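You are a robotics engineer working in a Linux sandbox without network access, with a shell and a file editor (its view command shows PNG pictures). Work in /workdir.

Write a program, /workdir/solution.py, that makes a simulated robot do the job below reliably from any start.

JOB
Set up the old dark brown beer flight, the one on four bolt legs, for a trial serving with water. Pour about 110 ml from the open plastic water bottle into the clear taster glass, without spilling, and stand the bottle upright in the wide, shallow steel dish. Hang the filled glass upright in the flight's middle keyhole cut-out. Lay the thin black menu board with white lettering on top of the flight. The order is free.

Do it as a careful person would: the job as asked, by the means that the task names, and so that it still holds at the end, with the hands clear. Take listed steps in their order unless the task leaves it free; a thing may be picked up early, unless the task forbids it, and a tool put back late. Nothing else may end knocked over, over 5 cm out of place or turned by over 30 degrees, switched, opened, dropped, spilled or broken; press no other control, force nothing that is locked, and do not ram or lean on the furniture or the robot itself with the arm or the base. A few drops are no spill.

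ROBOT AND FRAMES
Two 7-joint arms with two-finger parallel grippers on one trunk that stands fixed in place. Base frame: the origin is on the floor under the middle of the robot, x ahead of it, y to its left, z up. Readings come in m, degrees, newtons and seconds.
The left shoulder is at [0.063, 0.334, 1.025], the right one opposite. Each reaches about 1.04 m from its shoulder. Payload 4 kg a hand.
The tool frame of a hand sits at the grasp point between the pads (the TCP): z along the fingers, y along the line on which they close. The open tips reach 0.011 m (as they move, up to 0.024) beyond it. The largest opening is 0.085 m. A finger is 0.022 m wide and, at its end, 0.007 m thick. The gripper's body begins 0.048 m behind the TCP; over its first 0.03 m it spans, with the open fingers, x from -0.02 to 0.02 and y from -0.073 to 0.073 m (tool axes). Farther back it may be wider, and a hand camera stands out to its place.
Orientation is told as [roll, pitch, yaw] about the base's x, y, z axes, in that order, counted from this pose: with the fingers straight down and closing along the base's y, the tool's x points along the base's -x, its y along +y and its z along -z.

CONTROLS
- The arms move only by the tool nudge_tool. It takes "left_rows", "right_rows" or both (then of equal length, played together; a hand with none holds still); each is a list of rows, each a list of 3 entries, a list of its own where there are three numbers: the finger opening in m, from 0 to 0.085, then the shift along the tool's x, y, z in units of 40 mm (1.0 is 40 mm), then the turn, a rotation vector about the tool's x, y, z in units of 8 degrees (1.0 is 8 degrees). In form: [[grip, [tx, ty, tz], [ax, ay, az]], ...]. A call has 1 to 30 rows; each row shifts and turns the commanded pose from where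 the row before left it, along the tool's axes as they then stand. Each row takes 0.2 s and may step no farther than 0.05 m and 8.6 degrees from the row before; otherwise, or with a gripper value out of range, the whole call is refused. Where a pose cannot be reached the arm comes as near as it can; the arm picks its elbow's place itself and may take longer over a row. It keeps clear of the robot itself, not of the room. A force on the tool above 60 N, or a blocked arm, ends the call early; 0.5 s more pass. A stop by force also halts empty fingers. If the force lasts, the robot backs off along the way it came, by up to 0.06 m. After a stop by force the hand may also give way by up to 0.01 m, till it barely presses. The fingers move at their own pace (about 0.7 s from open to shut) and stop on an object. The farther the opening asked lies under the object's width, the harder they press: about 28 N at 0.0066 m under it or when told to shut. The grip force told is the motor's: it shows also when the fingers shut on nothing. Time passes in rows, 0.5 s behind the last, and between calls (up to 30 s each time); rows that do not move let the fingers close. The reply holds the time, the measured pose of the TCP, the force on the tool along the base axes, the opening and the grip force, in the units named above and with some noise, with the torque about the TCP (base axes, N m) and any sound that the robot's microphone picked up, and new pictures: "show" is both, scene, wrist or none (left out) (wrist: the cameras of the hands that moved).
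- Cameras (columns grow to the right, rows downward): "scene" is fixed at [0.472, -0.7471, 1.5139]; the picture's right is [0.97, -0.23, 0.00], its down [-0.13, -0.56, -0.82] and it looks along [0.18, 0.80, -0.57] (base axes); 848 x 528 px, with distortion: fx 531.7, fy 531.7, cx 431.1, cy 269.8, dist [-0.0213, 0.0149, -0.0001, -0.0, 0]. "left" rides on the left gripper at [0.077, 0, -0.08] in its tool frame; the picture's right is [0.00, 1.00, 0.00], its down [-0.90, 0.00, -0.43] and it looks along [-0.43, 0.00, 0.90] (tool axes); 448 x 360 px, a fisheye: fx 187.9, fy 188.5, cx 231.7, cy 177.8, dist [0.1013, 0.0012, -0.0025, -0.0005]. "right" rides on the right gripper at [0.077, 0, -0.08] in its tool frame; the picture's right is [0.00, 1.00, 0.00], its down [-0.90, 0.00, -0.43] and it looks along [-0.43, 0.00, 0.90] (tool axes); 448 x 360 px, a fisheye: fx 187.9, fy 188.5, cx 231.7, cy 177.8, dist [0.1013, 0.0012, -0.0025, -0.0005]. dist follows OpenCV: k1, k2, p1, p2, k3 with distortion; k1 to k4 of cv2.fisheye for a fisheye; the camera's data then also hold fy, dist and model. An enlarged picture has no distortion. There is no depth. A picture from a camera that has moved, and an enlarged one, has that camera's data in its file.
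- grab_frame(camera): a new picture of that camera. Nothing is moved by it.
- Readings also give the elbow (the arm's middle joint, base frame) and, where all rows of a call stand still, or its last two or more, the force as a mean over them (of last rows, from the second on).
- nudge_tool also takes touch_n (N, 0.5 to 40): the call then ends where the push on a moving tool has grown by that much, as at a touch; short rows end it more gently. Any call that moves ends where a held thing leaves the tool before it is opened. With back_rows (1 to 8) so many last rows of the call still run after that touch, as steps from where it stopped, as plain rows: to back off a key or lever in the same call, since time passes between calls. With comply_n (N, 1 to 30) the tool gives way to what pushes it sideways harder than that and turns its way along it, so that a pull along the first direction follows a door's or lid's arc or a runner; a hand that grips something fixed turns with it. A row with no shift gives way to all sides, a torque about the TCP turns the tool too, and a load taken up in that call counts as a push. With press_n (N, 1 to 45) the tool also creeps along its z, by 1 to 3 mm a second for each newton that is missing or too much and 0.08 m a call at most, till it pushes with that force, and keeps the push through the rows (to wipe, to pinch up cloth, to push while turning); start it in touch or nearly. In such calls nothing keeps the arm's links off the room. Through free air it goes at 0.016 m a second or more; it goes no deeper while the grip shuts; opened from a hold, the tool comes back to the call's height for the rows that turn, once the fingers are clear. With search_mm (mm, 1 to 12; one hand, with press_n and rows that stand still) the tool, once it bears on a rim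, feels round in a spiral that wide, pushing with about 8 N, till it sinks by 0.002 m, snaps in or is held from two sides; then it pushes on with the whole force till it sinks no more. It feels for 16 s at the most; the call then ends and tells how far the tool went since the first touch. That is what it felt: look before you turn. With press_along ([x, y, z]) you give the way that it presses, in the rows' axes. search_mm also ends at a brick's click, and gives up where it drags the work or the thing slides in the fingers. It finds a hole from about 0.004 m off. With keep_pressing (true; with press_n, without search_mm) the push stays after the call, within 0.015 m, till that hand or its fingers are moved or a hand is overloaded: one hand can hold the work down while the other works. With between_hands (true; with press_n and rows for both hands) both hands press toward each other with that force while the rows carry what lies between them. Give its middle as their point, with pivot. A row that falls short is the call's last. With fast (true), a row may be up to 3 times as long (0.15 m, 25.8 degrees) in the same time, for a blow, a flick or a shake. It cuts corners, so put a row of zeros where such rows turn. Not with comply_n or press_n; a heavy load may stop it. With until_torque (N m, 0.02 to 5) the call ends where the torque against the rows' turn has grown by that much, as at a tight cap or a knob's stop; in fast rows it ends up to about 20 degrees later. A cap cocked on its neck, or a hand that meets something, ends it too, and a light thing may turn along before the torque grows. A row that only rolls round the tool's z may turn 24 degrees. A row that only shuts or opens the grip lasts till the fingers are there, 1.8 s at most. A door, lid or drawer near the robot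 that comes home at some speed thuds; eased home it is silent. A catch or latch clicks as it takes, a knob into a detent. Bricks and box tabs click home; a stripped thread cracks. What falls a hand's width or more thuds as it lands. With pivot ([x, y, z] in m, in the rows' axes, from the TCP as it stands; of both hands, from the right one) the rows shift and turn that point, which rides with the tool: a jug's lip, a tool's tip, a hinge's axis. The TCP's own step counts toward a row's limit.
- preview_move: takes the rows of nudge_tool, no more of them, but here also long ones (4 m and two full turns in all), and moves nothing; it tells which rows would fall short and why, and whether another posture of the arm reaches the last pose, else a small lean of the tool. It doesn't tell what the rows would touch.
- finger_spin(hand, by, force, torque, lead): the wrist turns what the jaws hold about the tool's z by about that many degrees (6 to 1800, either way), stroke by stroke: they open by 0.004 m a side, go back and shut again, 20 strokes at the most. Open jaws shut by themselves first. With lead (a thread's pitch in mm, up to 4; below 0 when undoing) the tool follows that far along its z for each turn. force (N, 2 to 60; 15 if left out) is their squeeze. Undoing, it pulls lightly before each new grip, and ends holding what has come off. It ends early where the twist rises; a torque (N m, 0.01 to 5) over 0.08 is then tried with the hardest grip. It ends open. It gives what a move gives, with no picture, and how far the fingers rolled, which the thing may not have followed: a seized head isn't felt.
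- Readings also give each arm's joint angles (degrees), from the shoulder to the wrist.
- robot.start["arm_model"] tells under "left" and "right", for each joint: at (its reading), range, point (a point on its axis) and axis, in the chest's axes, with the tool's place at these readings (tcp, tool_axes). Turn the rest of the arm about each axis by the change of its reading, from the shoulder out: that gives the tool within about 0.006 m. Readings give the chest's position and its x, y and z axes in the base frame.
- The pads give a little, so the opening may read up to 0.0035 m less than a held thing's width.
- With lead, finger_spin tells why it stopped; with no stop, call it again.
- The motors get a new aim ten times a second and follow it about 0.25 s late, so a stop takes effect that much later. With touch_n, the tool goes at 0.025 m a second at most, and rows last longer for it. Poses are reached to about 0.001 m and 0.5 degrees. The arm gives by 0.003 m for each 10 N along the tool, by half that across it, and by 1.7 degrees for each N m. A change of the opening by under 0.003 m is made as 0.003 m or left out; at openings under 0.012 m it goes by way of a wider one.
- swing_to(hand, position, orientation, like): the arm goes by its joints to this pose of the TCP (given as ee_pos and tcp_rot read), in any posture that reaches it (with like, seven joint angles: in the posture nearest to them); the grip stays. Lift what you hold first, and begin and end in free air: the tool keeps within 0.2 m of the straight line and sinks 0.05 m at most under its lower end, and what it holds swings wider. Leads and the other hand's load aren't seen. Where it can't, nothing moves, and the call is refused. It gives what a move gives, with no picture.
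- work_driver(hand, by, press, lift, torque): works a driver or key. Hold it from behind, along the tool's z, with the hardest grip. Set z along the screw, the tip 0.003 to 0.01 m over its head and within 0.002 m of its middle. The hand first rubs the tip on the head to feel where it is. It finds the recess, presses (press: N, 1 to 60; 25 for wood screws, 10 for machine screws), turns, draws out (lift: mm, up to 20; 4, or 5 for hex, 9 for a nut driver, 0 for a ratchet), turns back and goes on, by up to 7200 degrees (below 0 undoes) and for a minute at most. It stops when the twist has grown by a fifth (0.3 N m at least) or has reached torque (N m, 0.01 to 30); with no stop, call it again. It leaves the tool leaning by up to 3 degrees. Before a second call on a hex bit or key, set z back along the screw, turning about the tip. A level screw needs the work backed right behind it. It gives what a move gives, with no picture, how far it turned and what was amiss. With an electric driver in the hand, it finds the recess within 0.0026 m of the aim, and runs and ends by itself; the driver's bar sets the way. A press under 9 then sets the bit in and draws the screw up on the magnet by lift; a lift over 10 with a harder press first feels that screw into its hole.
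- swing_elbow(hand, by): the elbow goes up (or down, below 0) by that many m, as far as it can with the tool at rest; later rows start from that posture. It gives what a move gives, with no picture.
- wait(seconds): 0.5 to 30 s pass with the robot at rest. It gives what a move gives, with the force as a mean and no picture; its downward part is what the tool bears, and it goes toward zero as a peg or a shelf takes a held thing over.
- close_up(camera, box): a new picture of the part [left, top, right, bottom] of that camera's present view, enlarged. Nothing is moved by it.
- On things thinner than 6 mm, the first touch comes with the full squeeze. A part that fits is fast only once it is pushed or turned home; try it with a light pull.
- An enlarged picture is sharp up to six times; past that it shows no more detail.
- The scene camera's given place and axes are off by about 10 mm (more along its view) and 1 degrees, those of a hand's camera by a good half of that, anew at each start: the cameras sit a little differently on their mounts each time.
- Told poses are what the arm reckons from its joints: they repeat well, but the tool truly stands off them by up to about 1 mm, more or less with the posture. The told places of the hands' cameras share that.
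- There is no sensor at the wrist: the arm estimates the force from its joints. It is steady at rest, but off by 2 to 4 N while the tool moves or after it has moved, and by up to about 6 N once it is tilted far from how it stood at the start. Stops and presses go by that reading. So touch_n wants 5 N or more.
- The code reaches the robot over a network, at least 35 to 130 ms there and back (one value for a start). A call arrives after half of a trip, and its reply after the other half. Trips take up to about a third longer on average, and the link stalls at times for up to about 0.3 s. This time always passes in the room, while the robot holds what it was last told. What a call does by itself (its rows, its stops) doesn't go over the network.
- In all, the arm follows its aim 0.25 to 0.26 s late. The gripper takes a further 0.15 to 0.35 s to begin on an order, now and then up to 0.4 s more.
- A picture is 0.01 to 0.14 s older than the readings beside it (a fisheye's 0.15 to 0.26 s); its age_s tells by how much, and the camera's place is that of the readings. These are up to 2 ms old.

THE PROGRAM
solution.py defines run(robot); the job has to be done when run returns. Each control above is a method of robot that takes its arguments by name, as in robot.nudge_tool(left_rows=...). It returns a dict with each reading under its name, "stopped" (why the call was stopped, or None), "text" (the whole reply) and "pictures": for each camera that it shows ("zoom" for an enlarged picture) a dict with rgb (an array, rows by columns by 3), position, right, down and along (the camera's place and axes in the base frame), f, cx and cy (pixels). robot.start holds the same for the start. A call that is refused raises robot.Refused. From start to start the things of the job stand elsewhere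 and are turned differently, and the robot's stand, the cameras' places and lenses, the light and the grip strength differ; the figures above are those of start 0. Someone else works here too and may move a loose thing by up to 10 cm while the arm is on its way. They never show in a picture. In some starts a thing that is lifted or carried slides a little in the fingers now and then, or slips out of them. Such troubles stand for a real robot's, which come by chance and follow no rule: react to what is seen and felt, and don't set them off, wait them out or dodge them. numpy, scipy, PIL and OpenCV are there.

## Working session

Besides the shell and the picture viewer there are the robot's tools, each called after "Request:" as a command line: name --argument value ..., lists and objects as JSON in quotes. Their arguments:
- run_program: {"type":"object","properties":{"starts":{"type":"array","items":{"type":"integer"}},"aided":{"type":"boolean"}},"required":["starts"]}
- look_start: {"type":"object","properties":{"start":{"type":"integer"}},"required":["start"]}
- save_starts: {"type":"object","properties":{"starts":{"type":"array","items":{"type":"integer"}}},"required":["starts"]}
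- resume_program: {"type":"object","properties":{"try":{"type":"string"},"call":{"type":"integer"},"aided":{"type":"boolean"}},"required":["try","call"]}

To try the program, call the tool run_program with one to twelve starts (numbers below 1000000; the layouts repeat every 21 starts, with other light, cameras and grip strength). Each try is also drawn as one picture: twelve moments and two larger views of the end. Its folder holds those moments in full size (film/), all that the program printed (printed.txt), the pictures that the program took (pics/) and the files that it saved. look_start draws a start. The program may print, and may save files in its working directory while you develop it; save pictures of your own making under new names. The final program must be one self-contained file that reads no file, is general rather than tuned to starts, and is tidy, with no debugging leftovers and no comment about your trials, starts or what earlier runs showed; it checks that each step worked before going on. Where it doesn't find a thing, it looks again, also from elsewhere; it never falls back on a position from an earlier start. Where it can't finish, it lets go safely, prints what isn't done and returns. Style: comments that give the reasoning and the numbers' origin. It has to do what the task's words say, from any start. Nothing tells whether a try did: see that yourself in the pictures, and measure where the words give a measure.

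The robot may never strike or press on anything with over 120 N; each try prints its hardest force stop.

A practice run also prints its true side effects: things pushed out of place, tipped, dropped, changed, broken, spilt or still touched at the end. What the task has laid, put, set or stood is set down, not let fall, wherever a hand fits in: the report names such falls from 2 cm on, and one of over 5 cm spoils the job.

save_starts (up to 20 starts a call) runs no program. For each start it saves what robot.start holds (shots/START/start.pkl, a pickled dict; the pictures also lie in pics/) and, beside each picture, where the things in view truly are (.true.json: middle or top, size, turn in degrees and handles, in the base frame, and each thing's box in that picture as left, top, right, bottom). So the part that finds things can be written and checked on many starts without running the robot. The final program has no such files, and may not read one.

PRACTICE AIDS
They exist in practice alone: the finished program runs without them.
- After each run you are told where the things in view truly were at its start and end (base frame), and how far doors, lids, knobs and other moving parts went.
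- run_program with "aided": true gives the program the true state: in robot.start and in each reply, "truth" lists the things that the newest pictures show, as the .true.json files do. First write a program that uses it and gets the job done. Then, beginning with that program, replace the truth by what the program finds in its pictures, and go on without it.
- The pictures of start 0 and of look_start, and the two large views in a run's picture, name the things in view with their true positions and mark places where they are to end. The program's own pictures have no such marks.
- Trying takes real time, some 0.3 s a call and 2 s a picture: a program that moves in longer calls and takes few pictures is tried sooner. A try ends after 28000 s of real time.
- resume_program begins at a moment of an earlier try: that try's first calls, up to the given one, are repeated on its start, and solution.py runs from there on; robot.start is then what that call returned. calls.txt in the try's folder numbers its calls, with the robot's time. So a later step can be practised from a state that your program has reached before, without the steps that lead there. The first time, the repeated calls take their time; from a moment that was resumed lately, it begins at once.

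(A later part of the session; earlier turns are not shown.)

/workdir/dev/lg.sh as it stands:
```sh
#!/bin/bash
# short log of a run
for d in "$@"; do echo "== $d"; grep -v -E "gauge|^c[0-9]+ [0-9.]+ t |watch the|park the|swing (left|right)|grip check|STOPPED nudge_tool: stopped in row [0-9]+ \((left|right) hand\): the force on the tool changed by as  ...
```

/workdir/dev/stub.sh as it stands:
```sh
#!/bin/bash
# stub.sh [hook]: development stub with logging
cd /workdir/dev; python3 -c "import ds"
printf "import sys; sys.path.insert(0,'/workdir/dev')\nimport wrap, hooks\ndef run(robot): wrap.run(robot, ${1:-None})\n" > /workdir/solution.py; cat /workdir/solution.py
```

Request:
run_program --starts '[40,41,44]'

```text
start 40: the program ran to its end; ended at 350 s after 212 calls; force stops 0; side effects: none; picture: runs/020_start40/film.png
truly, at the start (base frame, m): water bottle middle [0.78, -0.166, 0.966], turned 69.0 degrees; taster glass middle [0.456, 0.037, 0.913], turned -129.0 degrees; steel parts dish middle [0.551, -0.253, 0.881], turned 21.0 degrees; old beer flight second keyhole top [0.752, 0.1, 0.906], turned -90.0 degrees; menu board middle [0.55, 0.18, 0.881], turned -90.0 degrees; old beer flight middle [0.783, 0.1, 0.959], turned -90.0 degrees; cherry offcut middle [0.55, 0.18, 0.87], turned -90.0 degrees; work light button middle [0.66, 0.418, 1.153], slid to -0.0 (shut 0.0, open 0.002)
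truly, at the end (base frame, m): water bottle middle [0.553, -0.249, 0.98], turned 71.0 degrees; taster glass middle [0.751, 0.1, 0.96], turned -130.0 degrees; steel parts dish middle [0.551, -0.253, 0.881], turned 21.0 degrees; old beer flight second keyhole top [0.752, 0.1, 0.906], turned -90.0 degrees; menu board middle [0.819, 0.1, 0.97], turned -90.0 degrees; old beer flight middle [0.783, 0.1, 0.959], turned -90.0 degrees; grimy carriage bolt middle [0.727, 0.235, 0.917], turned -90.0 degrees; small-headed carriage bolt middle [0.725, -0.033, 0.917], turned -90.0 degrees; grimy carriage bolt middle [0.842, -0.025, 0.917], turned -90.0 degrees; work light button middle [0.66, 0.418, 1.153], slid to -0.0 (shut 0.0, open 0.002); grimy carriage bolt middle [0.843, 0.233, 0.917], turned -90.0 degrees; cherry offcut middle [0.55, 0.18, 0.87], turned -90.0 degrees; first toolbox latch middle [0.956, 0.162, 0.958], turned to -0.0 degrees (shut 0.0, open 80.0); lid middle [0.5, -0.43, 0.866], turned -90.0 degrees; second toolbox latch middle [0.956, -0.072, 0.958], turned to -0.0 degrees (shut 0.0, open 80.0); toolbox handle middle [1.052, 0.045, 1.021], turned to -0.0 degrees (shut 0.0, open 90.0)
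truly, parts that move: work light button slides from 0 (shut) to 2 (open) mm: -0 at the start, -0 to -0 on the way, -0 at the end; first toolbox latch turns from 0 (shut) to 80 (open) degrees: -0 at the start, -0 to -0 on the way, -0 at the end; second toolbox latch turns from 0 (shut) to 80 (open) degrees: -0 at the start, -0 to -0 on the way, -0 at the end; toolbox handle turns from 0 (shut) to 90 (open) degrees: -0 at the start, -0 to -0 on the way, -0 at the end; top tool drawer slides from 0 (shut) to 360 (open) mm: 0 at the start, 0 to 0 on the way, 0 at the end; middle tool drawer slides from 0 (shut) to 360 (open) mm: 0 at the start, 0 to 0 on the way, 0 at the end; toolbox lid turns from 0 (shut) to 100 (open) degrees: -0 at the start, -0 to -0 on the way, -0 at the end; top supply drawer slides from 0 (shut) to 360 (open) mm: 0 at the start, 0 to 0 on the way, 0 at the end
Done, with 108 ml in the glass.

start 41: the program ran to its end; ended at 338 s after 206 calls; force stops 0; side effects: none; picture: runs/020_start41/film.png
truly, at the start (base frame, m): water bottle middle [0.772, -0.143, 0.966], turned -166.0 degrees; taster glass middle [0.632, -0.044, 0.913], turned -133.0 degrees; steel parts dish middle [0.467, -0.157, 0.881], turned -37.0 degrees; old beer flight second keyhole top [0.752, 0.1, 0.906], turned -90.0 degrees; menu board middle [0.55, 0.18, 0.881], turned -90.0 degrees; old beer flight middle [0.783, 0.1, 0.959], turned -90.0 degrees; cherry offcut middle [0.55, 0.18, 0.87], turned -90.0 degrees; work light button middle [0.66, 0.418, 1.153], slid to -0.0 (shut 0.0, open 0.002)
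truly, at the end (base frame, m): water bottle middle [0.467, -0.156, 0.98], turned 171.0 degrees; taster glass middle [0.751, 0.1, 0.963], turned -112.0 degrees; steel parts dish middle [0.467, -0.157, 0.881], turned -37.0 degrees; old beer flight second keyhole top [0.752, 0.1, 0.906], turned -90.0 degrees; menu board middle [0.819, 0.099, 0.97], turned -89.0 degrees; old beer flight middle [0.783, 0.1, 0.959], turned -90.0 degrees; small-headed carriage bolt middle [0.725, -0.033, 0.917], turned -90.0 degrees; grimy carriage bolt middle [0.727, 0.235, 0.917], turned -90.0 degrees; grimy carriage bolt middle [0.841, -0.025, 0.917], turned -90.0 degrees; grimy carriage bolt middle [0.843, 0.233, 0.917], turned -90.0 degrees; cherry offcut middle [0.55, 0.18, 0.87], turned -90.0 degrees; first toolbox latch middle [0.956, 0.162, 0.958], turned to -0.0 degrees (shut 0.0, open 80.0); lid middle [0.5, -0.43, 0.866], turned -90.0 degrees; second toolbox latch middle [0.956, -0.072, 0.958], turned to -0.0 degrees (shut 0.0, open 80.0); toolbox handle middle [1.052, 0.045, 1.021], turned to -0.0 degrees (shut 0.0, open 90.0); sandpaper strip middle [0.913, -0.041, 0.86], its own corners [[0.907, 0.019, 0.86], [0.88, -0.092, 0.86], [0.919, -0.102, 0.861], [0.946, 0.01, 0.86]], 100% lying open
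truly, parts that move: work light button slides from 0 (shut) to 2 (open) mm: -0 at the start, -0 to -0 on the way, -0 at the end; first toolbox latch turns from 0 (shut) to 80 (open) degrees: -0 at the start, -0 to -0 on the way, -0 at the end; second toolbox latch turns from 0 (shut) to 80 (open) degrees: -0 at the start, -0 to -0 on the way, -0 at the end; toolbox handle turns from 0 (shut) to 90 (open) degrees: -0 at the start, -0 to -0 on the way, -0 at the end; top tool drawer slides from 0 (shut) to 360 (open) mm: 0 at the start, 0 to 0 on the way, 0 at the end; middle tool drawer slides from 0 (shut) to 360 (open) mm: 0 at the start, 0 to 0 on the way, 0 at the end; toolbox lid turns from 0 (shut) to 100 (open) degrees: -0 at the start, -0 to -0 on the way, -0 at the end
Done, with 105 ml in the glass.

start 44: the program ran to its end; ended at 410 s after 245 calls; force stops 0; side effects: none; picture: runs/020_start44/film.png
truly, at the start (base frame, m): water bottle middle [0.813, -0.141, 0.966], turned 91.0 degrees; taster glass middle [0.485, 0.066, 0.913], turned -23.0 degrees; steel parts dish middle [0.518, -0.195, 0.881], turned -113.0 degrees; old beer flight second keyhole top [0.802, 0.1, 0.906], turned -90.0 degrees; menu board middle [0.6, 0.18, 0.881], turned -90.0 degrees; old beer flight middle [0.833, 0.1, 0.959], turned -90.0 degrees; cherry offcut middle [0.6, 0.18, 0.87], turned -90.0 degrees
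truly, at the end (base frame, m): water bottle middle [0.518, -0.193, 0.98], turned 80.0 degrees; taster glass middle [0.8, 0.099, 0.96], turned -24.0 degrees; steel parts dish middle [0.518, -0.195, 0.881], turned -113.0 degrees; old beer flight second keyhole top [0.801, 0.1, 0.906], turned -90.0 degrees; menu board middle [0.871, 0.098, 0.97], turned -89.0 degrees; old beer flight middle [0.833, 0.1, 0.959], turned -90.0 degrees; grimy carriage bolt middle [0.777, 0.235, 0.917], turned -90.0 degrees; small-headed carriage bolt middle [0.775, -0.033, 0.917], turned -90.0 degrees; grimy carriage bolt middle [0.891, -0.025, 0.917], turned -90.0 degrees; work light button middle [0.71, 0.418, 1.153], slid to -0.0 (shut 0.0, open 0.002); grimy carriage bolt middle [0.893, 0.233, 0.917], turned -90.0 degrees; cherry offcut middle [0.6, 0.18, 0.87], turned -90.0 degrees; first toolbox latch middle [1.006, 0.161, 0.958], turned to -0.0 degrees (shut 0.0, open 80.0); second toolbox latch middle [1.006, -0.072, 0.958], turned to -0.0 degrees (shut 0.0, open 80.0); lid middle [0.55, -0.43, 0.866], turned -90.0 degrees; toolbox handle middle [1.102, 0.045, 1.021], turned to -0.0 degrees (shut 0.0, open 90.0)
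truly, parts that move: work light button slides from 0 (shut) to 2 (open) mm: -0 at the start, -0 to -0 on the way, -0 at the end; first toolbox latch turns from 0 (shut) to 80 (open) degrees: -0 at the start, -0 to -0 on the way, -0 at the end; second toolbox latch turns from 0 (shut) to 80 (open) degrees: -0 at the start, -0 to -0 on the way, -0 at the end; top tool drawer slides from 0 (shut) to 360 (open) mm: 0 at the start, 0 to 0 on the way, 0 at the end; middle tool drawer slides from 0 (shut) to 360 (open) mm: 0 at the start, 0 to 0 on the way, 0 at the end; toolbox lid turns from 0 (shut) to 100 (open) degrees: -0 at the start, -0 to -0 on the way, -0 at the end; toolbox handle turns from 0 (shut) to 90 (open) degrees: -0 at the start, -0 to -0 on the way, -0 at the end
Trouble while trying to lay the menu board on the flight: the left arm stopped: stopped in row 1 (left hand): the held thing left the tool; the commanded pose is now the measured one.
Done, with 109 ml in the glass.
```

View /workdir/runs/020_start44/film.png

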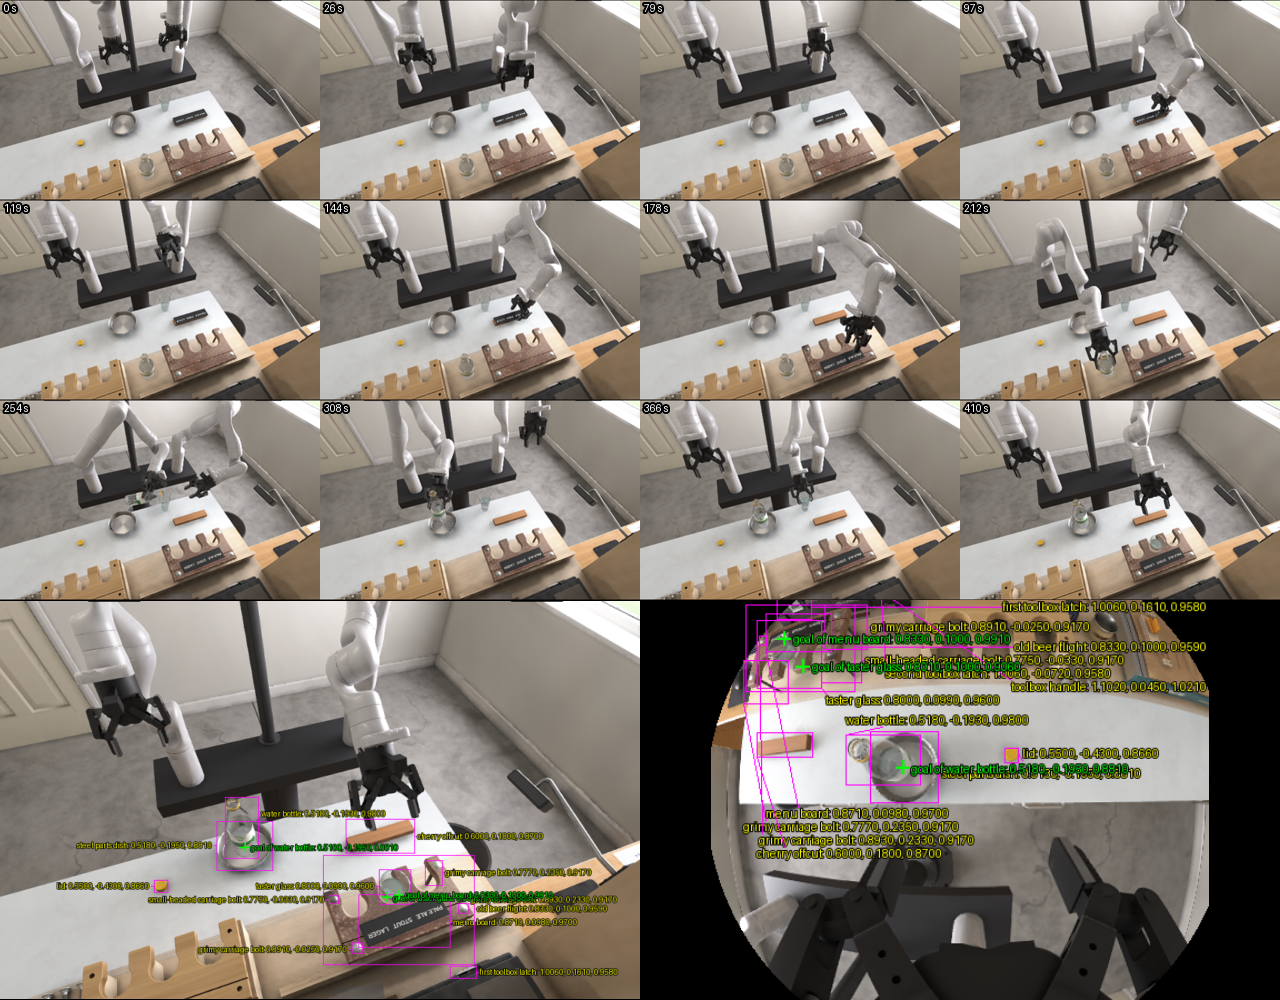

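```bash
cd /workdir/runs/020_start44; ls; ls film | head -20; sed -n 1,90p calls.txt | cut -c1-150
```

```text
calls.txt
film
film.png
pics
printed.txt
solution.py
00_0s.png
01_26s.png
02_79s.png
03_97s.png
04_119s.png
05_144s.png
06_178s.png
07_212s.png
08_254s.png
09_308s.png
10_366s.png
11_410s.png
1 0.1 s close_up
2 0.2 s close_up
3 10.7 s swing_to
4 21.1 s swing_to
5 22.2 s wait
6 22.3 s close_up
7 23.4 s wait
8 23.6 s close_up
9 26.1 s nudge_tool
10 28.6 s nudge_tool
11 29.7 s wait
12 29.8 s close_up
13 30.9 s wait
14 31.0 s close_up
15 33.5 s nudge_tool
16 35.9 s nudge_tool
17 37.0 s wait
18 37.2 s close_up
19 38.3 s wait
20 38.4 s close_up
21 40.9 s nudge_tool
22 43.3 s nudge_tool
23 44.4 s wait
24 44.5 s close_up
25 45.6 s wait
26 45.8 s close_up
27 79.2 s swing_to
28 85.2 s swing_to
29 87.2 s nudge_tool
30 88.3 s wait
31 88.5 s close_up
32 89.9 s nudge_tool
33 91.0 s wait
34 91.1 s close_up
35 93.1 s nudge_tool
36 95.1 s nudge_tool
37 96.9 s nudge_tool
38 97.8 s nudge_tool
39 99.6 s nudge_tool
40 102.5 s nudge_tool
41 105.8 s swing_to
42 106.9 s wait
43 107.0 s close_up
44 107.1 s close_up
45 111.3 s swing_to
46 115.0 s swing_to
47 118.6 s swing_to
48 119.7 s wait
49 119.8 s close_up
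50 120.0 s close_up
51 128.1 s swing_to
52 129.3 s wait
53 129.4 s close_up
54 129.5 s close_up
55 135.6 s swing_to
56 137.6 s nudge_tool
57 138.8 s wait
58 138.9 s close_up
59 140.5 s nudge_tool
60 141.6 s wait
61 141.7 s close_up
62 143.7 s nudge_tool
63 145.5 s nudge_tool
64 147.4 s nudge_tool
65 154.3 s nudge_tool
66 159.9 s swing_to
67 160.7 s nudge_tool
68 161.8 s wait
69 161.9 s close_up
70 164.6 s nudge_tool
71 165.5 s nudge_tool
72 168.3 s nudge_tool
73 169.7 s nudge_tool
74 171.1 s nudge_tool
75 172.2 s wait
76 172.3 s close_up
77 178.0 s swing_to
78 180.0 s nudge_tool
79 185.7 s swing_to
80 188.9 s swing_to
81 191.6 s swing_to
82 194.2 s swing_to
83 196.0 s nudge_tool
84 197.2 s wait
85 197.3 s close_up
86 198.6 s nudge_tool
87 199.7 s wait
88 199.8 s close_up
89 201.0 s nudge_tool
90 202.1 s wait
```

```bash
cp /workdir/solution.py /workdir/dev/fallback_v1.py; /workdir/dev/stub.sh hooks.moved
```

```text
import sys; sys.path.insert(0,'/workdir/dev')
import wrap, hooks
def run(robot): wrap.run(robot, hooks.moved)
```

Request:
run_program --starts '[15,11,3,7]' --aided true

```text
start 15: the program ran to its end; ended at 560 s after 335 calls; force stops 0; side effects: none; picture: runs/021_start15/film.png
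truly, at the start (base frame, m): water bottle middle [0.682, -0.069, 0.966], turned 143.0 degrees; taster glass middle [0.634, 0.091, 0.913], turned 77.0 degrees; steel parts dish middle [0.453, -0.035, 0.881], turned 80.0 degrees; old beer flight second keyhole top [0.752, 0.2, 0.906], turned -90.0 degrees; menu board middle [0.55, 0.28, 0.881], turned -90.0 degrees; old beer flight middle [0.783, 0.2, 0.959], turned -90.0 degrees; cherry offcut middle [0.55, 0.28, 0.87], turned -90.0 degrees; lid middle [0.5, -0.33, 0.866], turned -90.0 degrees
truly, at the end (base frame, m): water bottle middle [0.453, -0.033, 0.98], turned 155.0 degrees; taster glass middle [0.751, 0.2, 0.962], turned 97.0 degrees; steel parts dish middle [0.453, -0.035, 0.881], turned 80.0 degrees; old beer flight second keyhole top [0.752, 0.199, 0.906], turned -90.0 degrees; menu board middle [0.818, 0.198, 0.97], turned -90.0 degrees; old beer flight middle [0.783, 0.2, 0.959], turned -90.0 degrees; grimy carriage bolt middle [0.727, 0.334, 0.917], turned -90.0 degrees; small-headed carriage bolt middle [0.725, 0.067, 0.917], turned -90.0 degrees; grimy carriage bolt middle [0.843, 0.332, 0.917], turned -90.0 degrees; grimy carriage bolt middle [0.841, 0.075, 0.917], turned -90.0 degrees; cherry offcut middle [0.55, 0.28, 0.87], turned -90.0 degrees; first toolbox latch middle [0.956, 0.262, 0.958], turned to -0.0 degrees (shut 0.0, open 80.0); lid middle [0.5, -0.33, 0.866], turned -90.0 degrees; second toolbox latch middle [0.956, 0.028, 0.958], turned to -0.0 degrees (shut 0.0, open 80.0); toolbox handle middle [1.052, 0.145, 1.021], turned to -0.0 degrees (shut 0.0, open 90.0); sandpaper strip middle [0.913, 0.058, 0.86], its own corners [[0.907, 0.119, 0.86], [0.88, 0.007, 0.86], [0.919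, -0.002, 0.861], [0.946, 0.109, 0.86]], 100% lying open
truly, parts that move: second toolbox latch turns from 0 (shut) to 80 (open) degrees: -0 at the start, -0 to -0 on the way, -0 at the end; first toolbox latch turns from 0 (shut) to 80 (open) degrees: -0 at the start, -0 to -0 on the way, -0 at the end; top tool drawer slides from 0 (shut) to 360 (open) mm: 0 at the start, 0 to 0 on the way, 0 at the end; work light button slides from 0 (shut) to 2 (open) mm: -0 at the start, -0 to -0 on the way, -0 at the end; middle tool drawer slides from 0 (shut) to 360 (open) mm: 0 at the start, 0 to 0 on the way, 0 at the end; toolbox handle turns from 0 (shut) to 90 (open) degrees: -0 at the start, -0 to -0 on the way, -0 at the end; toolbox lid turns from 0 (shut) to 100 (open) degrees: -0 at the start, -0 to -0 on the way, -0 at the end
Trouble while trying to lay the menu board on the flight: the menu board is no longer where it was.
Trouble while trying to pour the water: the bottle is no longer where it was.
Trouble while trying to pour the water: the glass is no longer where it was.
Trouble while trying to stand the bottle in the dish: the dish is no longer where it was.
Trouble while trying to hang the glass: the glass is no longer where it was.
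Trouble while trying to hang the glass: the flight is no longer where it was.
Done, with 105 ml in the glass.

start 11: the program ran to its end; ended at 566 s after 337 calls; force stops 0; side effects: none; picture: runs/021_start11/film.png
truly, at the start (base frame, m): water bottle middle [0.721, -0.059, 0.966], turned -42.0 degrees; taster glass middle [0.53, 0.064, 0.913], turned 153.0 degrees; steel parts dish middle [0.506, -0.134, 0.881], turned 176.0 degrees; old beer flight second keyhole top [0.752, 0.15, 0.906], turned -90.0 degrees; menu board middle [0.55, 0.23, 0.881], turned -90.0 degrees; old beer flight middle [0.783, 0.15, 0.959], turned -90.0 degrees; cherry offcut middle [0.55, 0.23, 0.87], turned -90.0 degrees; work light button middle [0.66, 0.468, 1.153], slid to -0.0 (shut 0.0, open 0.002); lid middle [0.5, -0.38, 0.866], turned -90.0 degrees; grimy carriage bolt middle [0.727, 0.284, 0.917], turned -90.0 degrees
truly, at the end (base frame, m): water bottle middle [0.507, -0.135, 0.98], turned 21.0 degrees; taster glass middle [0.751, 0.149, 0.96], turned -178.0 degrees; steel parts dish middle [0.506, -0.134, 0.881], turned 176.0 degrees; old beer flight second keyhole top [0.752, 0.15, 0.906], turned -90.0 degrees; menu board middle [0.819, 0.151, 0.97], turned -91.0 degrees; old beer flight middle [0.783, 0.15, 0.959], turned -90.0 degrees; grimy carriage bolt middle [0.727, 0.285, 0.917], turned -90.0 degrees; work light button middle [0.66, 0.468, 1.153], slid to -0.0 (shut 0.0, open 0.002); small-headed carriage bolt middle [0.725, 0.017, 0.917], turned -90.0 degrees; grimy carriage bolt middle [0.843, 0.283, 0.917], turned -90.0 degrees; grimy carriage bolt middle [0.841, 0.025, 0.917], turned -90.0 degrees; first toolbox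 latch middle [0.956, 0.212, 0.958], turned to -0.0 degrees (shut 0.0, open 80.0); cherry offcut middle [0.55, 0.23, 0.87], turned -90.0 degrees; lid middle [0.5, -0.38, 0.866], turned -90.0 degrees; second toolbox latch middle [0.956, -0.022, 0.958], turned to -0.0 degrees (shut 0.0, open 80.0); toolbox handle middle [1.052, 0.095, 1.021], turned to -0.0 degrees (shut 0.0, open 90.0)
truly, parts that move: work light button slides from 0 (shut) to 2 (open) mm: -0 at the start, -0 to -0 on the way, -0 at the end; first toolbox latch turns from 0 (shut) to 80 (open) degrees: -0 at the start, -0 to -0 on the way, -0 at the end; second toolbox latch turns from 0 (shut) to 80 (open) degrees: -0 at the start, -0 to -0 on the way, -0 at the end; top tool drawer slides from 0 (shut) to 360 (open) mm: 0 at the start, 0 to 0 on the way, 0 at the end; middle tool drawer slides from 0 (shut) to 360 (open) mm: 0 at the start, 0 to 0 on the way, 0 at the end; toolbox handle turns from 0 (shut) to 90 (open) degrees: -0 at the start, -0 to -0 on the way, -0 at the end; toolbox lid turns from 0 (shut) to 100 (open) degrees: -0 at the start, -0 to -0 on the way, -0 at the end; top supply drawer slides from 0 (shut) to 360 (open) mm: 0 at the start, 0 to 0 on the way, 0 at the end
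Trouble while trying to lay the menu board on the flight: the menu board is no longer where it was.
Trouble while trying to pour the water: the bottle is no longer where it was.
Trouble while trying to pour the water: the glass is no longer where it was.
Trouble while trying to pour the water: the bottle has slid by 0.008 m in the fingers.
Trouble while trying to stand the bottle in the dish: the dish is no longer where it was.
Trouble while trying to hang the glass: the glass is no longer where it was.
Trouble while trying to hang the glass: the flight is no longer where it was.
Done, with 108 ml in the glass.

start 3: the program ran to its end; ended at 563 s after 341 calls; force stops 0; side effects: none; picture: runs/021_start3/film.png
truly, at the start (base frame, m): water bottle middle [0.693, -0.116, 0.966], turned 135.0 degrees; taster glass middle [0.562, -0.024, 0.913], turned 34.0 degrees; steel parts dish middle [0.466, -0.237, 0.881], turned 27.0 degrees; old beer flight second keyhole top [0.752, 0.1, 0.906], turned -90.0 degrees; menu board middle [0.55, 0.18, 0.881], turned -90.0 degrees; old beer flight middle [0.783, 0.1, 0.959], turned -90.0 degrees; cherry offcut middle [0.55, 0.18, 0.87], turned -90.0 degrees; work light button middle [0.66, 0.418, 1.153], slid to -0.0 (shut 0.0, open 0.002)
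truly, at the end (base frame, m): water bottle middle [0.464, -0.235, 0.98], turned -168.0 degrees; taster glass middle [0.751, 0.1, 0.963], turned 64.0 degrees; steel parts dish middle [0.466, -0.237, 0.881], turned 27.0 degrees; old beer flight second keyhole top [0.751, 0.1, 0.906], turned -90.0 degrees; menu board middle [0.82, 0.1, 0.97], turned -89.0 degrees; old beer flight middle [0.783, 0.1, 0.959], turned -90.0 degrees; small-headed carriage bolt middle [0.725, -0.033, 0.917], turned -90.0 degrees; grimy carriage bolt middle [0.727, 0.235, 0.917], turned -90.0 degrees; grimy carriage bolt middle [0.841, -0.025, 0.917], turned -90.0 degrees; grimy carriage bolt middle [0.843, 0.233, 0.917], turned -90.0 degrees; cherry offcut middle [0.55, 0.18, 0.87], turned -90.0 degrees; first toolbox latch middle [0.956, 0.162, 0.958], turned to -0.0 degrees (shut 0.0, open 80.0); lid middle [0.5, -0.43, 0.866], turned -90.0 degrees; second toolbox latch middle [0.956, -0.072, 0.958], turned to -0.0 degrees (shut 0.0, open 80.0); toolbox handle middle [1.052, 0.045, 1.021], turned to -0.0 degrees (shut 0.0, open 90.0); sandpaper strip middle [0.913, -0.041, 0.86], its own corners [[0.907, 0.019, 0.86], [0.88, -0.092, 0.86], [0.919, -0.102, 0.861], [0.946, 0.01, 0.86]], 100% lying open
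truly, parts that move: work light button slides from 0 (shut) to 2 (open) mm: -0 at the start, -0 to -0 on the way, -0 at the end; first toolbox latch turns from 0 (shut) to 80 (open) degrees: -0 at the start, -0 to -0 on the way, -0 at the end; second toolbox latch turns from 0 (shut) to 80 (open) degrees: -0 at the start, -0 to -0 on the way, -0 at the end; top tool drawer slides from 0 (shut) to 360 (open) mm: 0 at the start, 0 to 0 on the way, 0 at the end; middle tool drawer slides from 0 (shut) to 360 (open) mm: 0 at the start, 0 to 0 on the way, 0 at the end; toolbox lid turns from 0 (shut) to 100 (open) degrees: -0 at the start, -0 to -0 on the way, -0 at the end; toolbox handle turns from 0 (shut) to 90 (open) degrees: -0 at the start, -0 to -0 on the way, -0 at the end; top supply drawer slides from 0 (shut) to 360 (open) mm: 0 at the start, 0 to 0 on the way, 0 at the end
Trouble while trying to lay the menu board on the flight: the menu board is no longer where it was.
Trouble while trying to pour the water: the bottle is no longer where it was.
Trouble while trying to pour the water: the glass is no longer where it was.
Trouble while trying to pour the water: the bottle has slid by 0.008 m in the fingers.
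Trouble while trying to stand the bottle in the dish: the dish is no longer where it was.
Trouble while trying to hang the glass: the glass is no longer where it was.
Trouble while trying to hang the glass: the flight is no longer where it was.
Done, with 108 ml in the glass.

start 7: the program ran to its end; ended at 575 s after 328 calls; force stops 0; side effects: none; picture: runs/021_start7/film.png
truly, at the start (base frame, m): water bottle middle [0.868, -0.137, 0.966], turned 47.0 degrees; taster glass middle [0.648, -0.118, 0.913], turned 96.0 degrees; steel parts dish middle [0.619, -0.29, 0.881], turned -161.0 degrees; old beer flight second keyhole top [0.802, 0.1, 0.906], turned -90.0 degrees; menu board middle [0.6, 0.18, 0.881], turned -90.0 degrees; old beer flight middle [0.833, 0.1, 0.959], turned -90.0 degrees; cherry offcut middle [0.6, 0.18, 0.87], turned -90.0 degrees
truly, at the end (base frame, m): water bottle middle [0.618, -0.287, 0.98], turned 39.0 degrees; taster glass middle [0.801, 0.1, 0.96], turned 127.0 degrees; steel parts dish middle [0.619, -0.29, 0.881], turned -161.0 degrees; old beer flight second keyhole top [0.801, 0.099, 0.906], turned -90.0 degrees; menu board middle [0.869, 0.098, 0.97], turned -90.0 degrees; old beer flight middle [0.833, 0.1, 0.959], turned -90.0 degrees; small-headed carriage bolt middle [0.775, -0.033, 0.917], turned -90.0 degrees; grimy carriage bolt middle [0.891, -0.025, 0.917], turned -90.0 degrees; grimy carriage bolt middle [0.777, 0.234, 0.917], turned -90.0 degrees; grimy carriage bolt middle [0.893, 0.233, 0.917], turned -90.0 degrees; cherry offcut middle [0.6, 0.18, 0.87], turned -90.0 degrees; first toolbox latch middle [1.006, 0.162, 0.958], turned to -0.0 degrees (shut 0.0, open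 80.0); work light button middle [0.71, 0.418, 1.153], slid to -0.0 (shut 0.0, open 0.002); second toolbox latch middle [1.006, -0.072, 0.958], turned to -0.0 degrees (shut 0.0, open 80.0); lid middle [0.55, -0.43, 0.866], turned -90.0 degrees; toolbox handle middle [1.102, 0.045, 1.021], turned to -0.0 degrees (shut 0.0, open 90.0)
truly, parts that move: work light button slides from 0 (shut) to 2 (open) mm: -0 at the start, -0 to -0 on the way, -0 at the end; first toolbox latch turns from 0 (shut) to 80 (open) degrees: -0 at the start, -0 to -0 on the way, -0 at the end; second toolbox latch turns from 0 (shut) to 80 (open) degrees: -0 at the start, -0 to -0 on the way, -0 at the end; top tool drawer slides from 0 (shut) to 360 (open) mm: 0 at the start, 0 to 0 on the way, 0 at the end; middle tool drawer slides from 0 (shut) to 360 (open) mm: 0 at the start, 0 to 0 on the way, 0 at the end; toolbox handle turns from 0 (shut) to 90 (open) degrees: -0 at the start, -0 to -0 on the way, -0 at the end; toolbox lid turns from 0 (shut) to 100 (open) degrees: -0 at the start, -0 to -0 on the way, -0 at the end; top supply drawer slides from 0 (shut) to 360 (open) mm: 0 at the start, 0 to 0 on the way, 0 at the end
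Trouble while trying to lay the menu board on the flight: there is no clear way to take the menu board.
Trouble while trying to lay the menu board on the flight: there is no clear way to take the menu board.
Trouble while trying to lay the menu board on the flight: there is no clear way to take the menu board.
Trouble while trying to lay the menu board on the flight: there is no clear way to take the menu board.
Trouble while trying to pour the water: the bottle is no longer where it was.
Trouble while trying to pour the water: the glass is no longer where it was.
Trouble while trying to stand the bottle in the dish: the dish is no longer where it was.
Trouble while trying to hang the glass: the glass is no longer where it was.
Trouble while trying to hang the glass: the flight is no longer where it was.
Done, with 106 ml in the glass.
```

```bash
cd /workdir/dev; ./lg.sh 021_start7 | grep -E "HOOK|Trouble|detect" | cut -c1-130 | head -70; /workdir/dev/stub.sh hooks.aside
```

```text
c26 47.0 [1] detect flight at 0.859: 0.82 / 0.46 err [ 0.4 -1.1 -1.3] tilt 0
c26 47.0 [2] detect dish at 0.859: 1.06 / 0.47 err [ 0.4 -3.4 -1.3] tilt 0
c26 47.0 [3] detect bottle at 0.859: 0.94 / 0.16 err [ 2. -2. -0.8] tilt 0
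c26 47.0 [4] detect menu board at 0.879: 1.98 / 1.44 err [ 0. -0.6 -1.3] tilt 0
c26 47.0 [5] detect glass at 0.859: 0.60 / 0.25 err [ 0.4 -1.6 -1.8] tilt 0
c26 47.0 HOOK believe menu board at [0.648 0.245 0.879], really [0.6 0.179 0.879]
c27 80.6 Trouble while trying to lay the menu board on the flight: there is no clear way to take the menu board.
c27 80.6 Trouble while trying to lay the menu board on the flight: there is no clear way to take the menu board.
c27 80.6 Trouble while trying to lay the menu board on the flight: there is no clear way to take the menu board.
c27 80.6 Trouble while trying to lay the menu board on the flight: there is no clear way to take the menu board.
c57 120.5 [6] detect flight at 0.859: 0.86 / 0.48 err [-1. -1. -1.4] tilt 0
c57 120.5 [7] detect dish at 0.859: 1.22 / 0.00 err [ 0. -2.6 -1.4] tilt 0
c57 120.5 [8] detect bottle at 0.859: 0.98 / 0.21 err [ 1. -1.6 -0.9] tilt 0
c57 120.5 [9] detect menu board at 0.879: 1.97 / 1.38 err [-0.4 -1.4 -1.4] tilt 0
c57 120.5 [10] detect glass at 0.859: 0.75 / 0.30 err [ 0.4 -1.4 -1.9] tilt 0
c63 163.6 [11] detect menu board at 0.879: 2.69 / 2.07 err [-1.4 -0.3 -1.4] tilt 0
c66 166.3 [12] detect menu board at 0.879: 2.55 / 1.91 err [-1. -0.1 -1.4] tilt 0
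c74 184.5 [13] detect flight at 0.859: 0.69 / 0.50 err [-0.9 -1.2 -1.4] tilt 0
c81 195.7 [14] detect menu board at 0.968: 1.48 / 1.11 err [-0.6 0.2 -1.4] tilt 0
c83 200.5 HOOK believe bottle at [ 0.828 -0.176 0.859], really [ 0.869 -0.139 0.859]
c89 217.5 [15] detect bottle at 0.859: 0.21 / 0.00 err [-19.1 -22.8 -0.9] tilt 0
c89 217.5 Trouble while trying to pour the water: the bottle is no longer where it was.
c105 248.1 [16] detect bottle at 0.859: 0.88 / 0.19 err [ 1.5 -0.8 -0.9] tilt 0
c110 263.4 [17] detect bottle at 0.859: 0.97 / 0.15 err [ 2.1 -1.8 -0.9] tilt 0
c113 266.0 [18] detect bottle at 0.859: 0.87 / 0.20 err [ 1.7 -2.2 -0.9] tilt 0
c116 268.5 [19] detect bottle at 0.859: 0.84 / 0.00 err [ 1.3 -2. -0.9] tilt 0
c119 274.3 HOOK believe glass at [ 0.687 -0.166 0.859], really [ 0.648 -0.119 0.859]
c123 284.7 [20] detect glass at 0.859: 0.92 / 0.23 err [-0.8 0.4 -1.9] tilt 0
c123 284.7 Trouble while trying to pour the water: the glass is no longer where it was.
c136 301.0 [21] detect glass at 0.859: 0.41 / 0.22 err [ 2. 0. -1.9] tilt 0
c142 314.8 [22] detect glass at 0.859: 0.81 / 0.00 err [-1. 0. -1.9] tilt 0
c147 322.4 [24] detect glass at 0.859: 0.81 / 0.00 err [-0.6 -0.4 -1.9] tilt 0
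c153 330.6 [26] detect glass at 0.859: 0.85 / 0.00 err [-1. 0. -1.9] tilt 0
c159 336.6 [28] detect glass at 0.859: 0.82 / 0.00 err [-0.6 -0.4 -1.9] tilt 0
c218 379.2 HOOK believe dish at [ 0.559 -0.357 0.859], really [ 0.619 -0.293 0.859]
c227 403.9 [56] detect dish at 0.859: 0.29 / 0.26 err [-32.4 -99.2 -1.4] tilt 0
c227 403.9 Trouble while trying to stand the bottle in the dish: the dish is no longer where it was.
c239 413.3 [57] detect dish at 0.859: 1.32 / 0.66 err [-1.4 -1.2 -1.4] tilt 0
c245 429.6 [58] detect dish at 0.859: 0.91 / 0.58 err [-0.8 -0.6 -1.4] tilt 0
c258 446.1 [61] detect bottle at 0.874: 1.14 / 0.31 err [ 1.2 -1.1 0.1] tilt 0
c259 451.9 HOOK believe glass at [ 0.665 -0.052 0.859], really [ 0.647 -0.118 0.859]
c267 471.9 [62] detect glass at 0.859: 0.16 / 0.15 err [-23. 71.6 -1.9] tilt 0
c267 471.9 Trouble while trying to hang the glass: the glass is no longer where it was.
c280 490.3 [63] detect glass at 0.859: 0.71 / 0.22 err [ 0. -0.8 -1.9] tilt 0
c284 497.0 [64] detect glass at 0.859: 0.99 / 0.00 err [-0.4 -0.4 -1.9] tilt 0
c287 499.9 [65] detect glass at 0.859: 0.81 / 0.25 err [ 0.2 -0.4 -1.9] tilt 0
c290 506.2 HOOK believe flight at [0.82 0.03 0.859], really [0.832 0.099 0.859]
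c295 520.3 [66] detect flight at 0.859: 0.60 / 0.40 err [-3. -1.5 -1.4] tilt 0
c295 520.3 Trouble while trying to hang the glass: the flight is no longer where it was.
c307 530.8 [67] detect flight at 0.859: 0.53 / 0.43 err [-6.6 -0.2 -1.4] tilt 0
c313 549.5 [68] detect flight at 0.859: 0.71 / 0.40 err [-0.5 -2.1 -1.4] tilt 0
c326 568.9 [71] detect glass at 0.908: 0.67 / 0.00 err [-0.9 -1.8 0.1] tilt 1
import sys; sys.path.insert(0,'/workdir/dev')
import wrap, hooks
def run(robot): wrap.run(robot, hooks.aside)
```

Request:
run_program --starts '[2,9,16]' --aided true

```text
start 2: the program ran to its end; ended at 902 s after 497 calls; force stops 0; side effects: menu board was let fall 2 cm into its place; picture: runs/022_start2/film.png
truly, at the start (base frame, m): water bottle middle [0.813, -0.141, 0.966], turned 91.0 degrees; taster glass middle [0.485, 0.066, 0.913], turned -23.0 degrees; steel parts dish middle [0.518, -0.195, 0.881], turned -113.0 degrees; old beer flight second keyhole top [0.802, 0.1, 0.906], turned -90.0 degrees; menu board middle [0.6, 0.18, 0.881], turned -90.0 degrees; old beer flight middle [0.833, 0.1, 0.959], turned -90.0 degrees; cherry offcut middle [0.6, 0.18, 0.87], turned -90.0 degrees
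truly, at the end (base frame, m): water bottle middle [0.517, -0.19, 0.98], turned 68.0 degrees; taster glass middle [0.8, 0.102, 0.963], turned 7.0 degrees; steel parts dish middle [0.518, -0.195, 0.881], turned -113.0 degrees; old beer flight second keyhole top [0.801, 0.102, 0.906], turned -90.0 degrees; menu board middle [0.865, 0.099, 0.97], turned -93.0 degrees; old beer flight middle [0.832, 0.102, 0.959], turned -90.0 degrees; grimy carriage bolt middle [0.777, 0.237, 0.917], turned -90.0 degrees; work light button middle [0.71, 0.418, 1.153], slid to -0.0 (shut 0.0, open 0.002); grimy carriage bolt middle [0.893, 0.234, 0.917], turned -90.0 degrees; small-headed carriage bolt middle [0.774, -0.031, 0.917], turned -90.0 degrees; grimy carriage bolt middle [0.89, -0.023, 0.917], turned -90.0 degrees; first toolbox latch middle [1.006, 0.161, 0.958], turned to -0.0 degrees (shut 0.0, open 80.0); cherry offcut middle [0.6, 0.18, 0.87], turned -90.0 degrees; lid middle [0.55, -0.43, 0.866], turned -90.0 degrees; toolbox handle middle [1.102, 0.045, 1.021], turned to -0.0 degrees (shut 0.0, open 90.0); second toolbox latch middle [1.006, -0.072, 0.958], turned to -0.0 degrees (shut 0.0, open 80.0)
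truly, parts that move: work light button slides from 0 (shut) to 2 (open) mm: -0 at the start, -0 to -0 on the way, -0 at the end; first toolbox latch turns from 0 (shut) to 80 (open) degrees: -0 at the start, -0 to -0 on the way, -0 at the end; second toolbox latch turns from 0 (shut) to 80 (open) degrees: -0 at the start, -0 to -0 on the way, -0 at the end; top tool drawer slides from 0 (shut) to 360 (open) mm: 0 at the start, 0 to 0 on the way, 0 at the end; middle tool drawer slides from 0 (shut) to 360 (open) mm: 0 at the start, 0 to 0 on the way, 0 at the end; toolbox lid turns from 0 (shut) to 100 (open) degrees: -0 at the start, -0 to -0 on the way, -0 at the end; toolbox handle turns from 0 (shut) to 90 (open) degrees: -0 at the start, -0 to -0 on the way, -0 at the end
Trouble while trying to lay the menu board on the flight: hook.
Trouble while trying to lay the menu board on the flight: the menu board is no longer where it was.
Trouble while trying to lay the menu board on the flight: the menu board is no longer where it was.
Trouble while trying to lay the menu board on the flight: the menu board is no longer where it was.
Trouble while trying to lay the menu board on the flight: the fingers did not close on the menu board.
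Trouble while trying to lay the menu board on the flight: the menu board is no longer where it was.
Trouble while trying to lay the menu board on the flight: the menu board is no longer where it was.
Trouble while trying to lay the menu board on the flight: the menu board is no longer where it was.
Trouble while trying to stand the bottle in the dish: hook.
Trouble while trying to hang the glass: hook.
Done, with 108 ml in the glass.

start 9: the program ran to its end; ended at 672 s after 314 calls; force stops 0; side effects: none; picture: runs/022_start9/film.png
truly, at the start (base frame, m): water bottle middle [0.717, -0.075, 0.966], turned -31.0 degrees; taster glass middle [0.43, 0.139, 0.913], turned -97.0 degrees; steel parts dish middle [0.493, -0.188, 0.881], turned 48.0 degrees; old beer flight second keyhole top [0.752, 0.15, 0.906], turned -90.0 degrees; menu board middle [0.55, 0.23, 0.881], turned -90.0 degrees; old beer flight middle [0.783, 0.15, 0.959], turned -90.0 degrees; work light button middle [0.66, 0.468, 1.153], slid to -0.0 (shut 0.0, open 0.002); cherry offcut middle [0.55, 0.23, 0.87], turned -90.0 degrees; lid middle [0.5, -0.38, 0.866], turned -90.0 degrees; grimy carriage bolt middle [0.727, 0.284, 0.917], turned -90.0 degrees
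truly, at the end (base frame, m): water bottle middle [0.717, -0.075, 0.966], turned -31.0 degrees; taster glass middle [0.43, 0.139, 0.913], turned -97.0 degrees; steel parts dish middle [0.493, -0.188, 0.881], turned 48.0 degrees; old beer flight second keyhole top [0.752, 0.15, 0.906], turned -90.0 degrees; menu board middle [0.464, 0.23, 0.872], turned -50.0 degrees; old beer flight middle [0.783, 0.15, 0.959], turned -90.0 degrees; work light button middle [0.66, 0.468, 1.153], slid to -0.0 (shut 0.0, open 0.002); cherry offcut middle [0.55, 0.23, 0.87], turned -90.0 degrees; lid middle [0.5, -0.38, 0.866], turned -90.0 degrees; grimy carriage bolt middle [0.727, 0.284, 0.917], turned -90.0 degrees; small-headed carriage bolt middle [0.725, 0.017, 0.917], turned -90.0 degrees; oak flight board middle [0.78, -0.35, 0.975], turned -90.0 degrees
truly, parts that move: work light button slides from 0 (shut) to 2 (open) mm: -0 at the start, -0 to -0 on the way, -0 at the end; first toolbox latch turns from 0 (shut) to 80 (open) degrees: -0 at the start, -0 to -0 on the way, -0 at the end; second toolbox latch turns from 0 (shut) to 80 (open) degrees: -0 at the start, -0 to -0 on the way, -0 at the end; top tool drawer slides from 0 (shut) to 360 (open) mm: 0 at the start, 0 to 0 on the way, 0 at the end; middle tool drawer slides from 0 (shut) to 360 (open) mm: 0 at the start, 0 to 0 on the way, 0 at the end
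Trouble while trying to lay the menu board on the flight: hook.
Trouble while trying to lay the menu board on the flight: the menu board is no longer where it was.
Trouble while trying to lay the menu board on the flight: the menu board is no longer where it was.
Trouble while trying to lay the menu board on the flight: the menu board is no longer where it was.
Trouble while trying to lay the menu board on the flight: the menu board is no longer where it was.
Trouble while trying to lay the menu board on the flight: the menu board is no longer where it was.
Trouble while trying to lay the menu board on the flight: the menu board is no longer where it was.
Trouble while trying to lay the menu board on the flight: the menu board is no longer where it was.
Trouble while trying to lay the menu board on the flight: the menu board is no longer where it was.
Trouble while trying to lay the menu board on the flight: the menu board is no longer where it was.
Trouble while trying to lay the menu board on the flight: the fingers did not close on the menu board.
Trouble while trying to lay the menu board on the flight: the menu board is no longer where it was.
Not done: lay the menu board on the flight; pour the water; stand the bottle in the dish; hang the glass.

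start 16: the program ran to its end; ended at 508 s after 234 calls; force stops 0; side effects: none; picture: runs/022_start16/film.png
truly, at the start (base frame, m): water bottle middle [0.816, -0.037, 0.966], turned -19.0 degrees; taster glass middle [0.457, 0.171, 0.913], turned -150.0 degrees; steel parts dish middle [0.499, -0.016, 0.881], turned -46.0 degrees; old beer flight second keyhole top [0.752, 0.2, 0.906], turned -90.0 degrees; menu board middle [0.55, 0.28, 0.881], turned -90.0 degrees; old beer flight middle [0.783, 0.2, 0.959], turned -90.0 degrees; lid middle [0.5, -0.33, 0.866], turned -90.0 degrees
truly, at the end (base frame, m): water bottle middle [0.816, -0.037, 0.966], turned -19.0 degrees; taster glass middle [0.457, 0.171, 0.913], turned -150.0 degrees; steel parts dish middle [0.499, -0.016, 0.881], turned -46.0 degrees; old beer flight second keyhole top [0.752, 0.2, 0.906], turned -90.0 degrees; menu board middle [0.465, 0.279, 0.872], turned -50.0 degrees; old beer flight middle [0.783, 0.2, 0.959], turned -90.0 degrees; lid middle [0.5, -0.33, 0.866], turned -90.0 degrees; cherry offcut middle [0.55, 0.28, 0.87], turned -90.0 degrees; small-headed carriage bolt middle [0.725, 0.067, 0.917], turned -90.0 degrees; oak flight board middle [0.78, -0.3, 0.975], turned -90.0 degrees; grimy carriage bolt middle [0.727, 0.334, 0.917], turned -90.0 degrees
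truly, parts that move: second toolbox latch turns from 0 (shut) to 80 (open) degrees: -0 at the start, -0 to -0 on the way, -0 at the end; first toolbox latch turns from 0 (shut) to 80 (open) degrees: -0 at the start, -0 to -0 on the way, -0 at the end; top tool drawer slides from 0 (shut) to 360 (open) mm: 0 at the start, 0 to 0 on the way, 0 at the end; middle tool drawer slides from 0 (shut) to 360 (open) mm: 0 at the start, 0 to 0 on the way, 0 at the end; work light button slides from 0 (shut) to 2 (open) mm: -0 at the start, -0 to -0 on the way, -0 at the end
Trouble while trying to lay the menu board on the flight: hook.
Trouble while trying to lay the menu board on the flight: the menu board is no longer where it was.
Trouble while trying to lay the menu board on the flight: the menu board is no longer where it was.
Trouble while trying to lay the menu board on the flight: the menu board is no longer where it was.
Trouble while trying to lay the menu board on the flight: the menu board is no longer where it was.
Trouble while trying to lay the menu board on the flight: the menu board is no longer where it was.
Trouble while trying to lay the menu board on the flight: the menu board is no longer where it was.
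Trouble while trying to lay the menu board on the flight: the menu board is no longer where it was.
Trouble while trying to lay the menu board on the flight: there is no clear way to take the menu board.
Trouble while trying to lay the menu board on the flight: there is no clear way to take the menu board.
Trouble while trying to lay the menu board on the flight: there is no clear way to take the menu board.
Trouble while trying to lay the menu board on the flight: there is no clear way to take the menu board.
Not done: lay the menu board on the flight; pour the water; stand the bottle in the dish; hang the glass.
```

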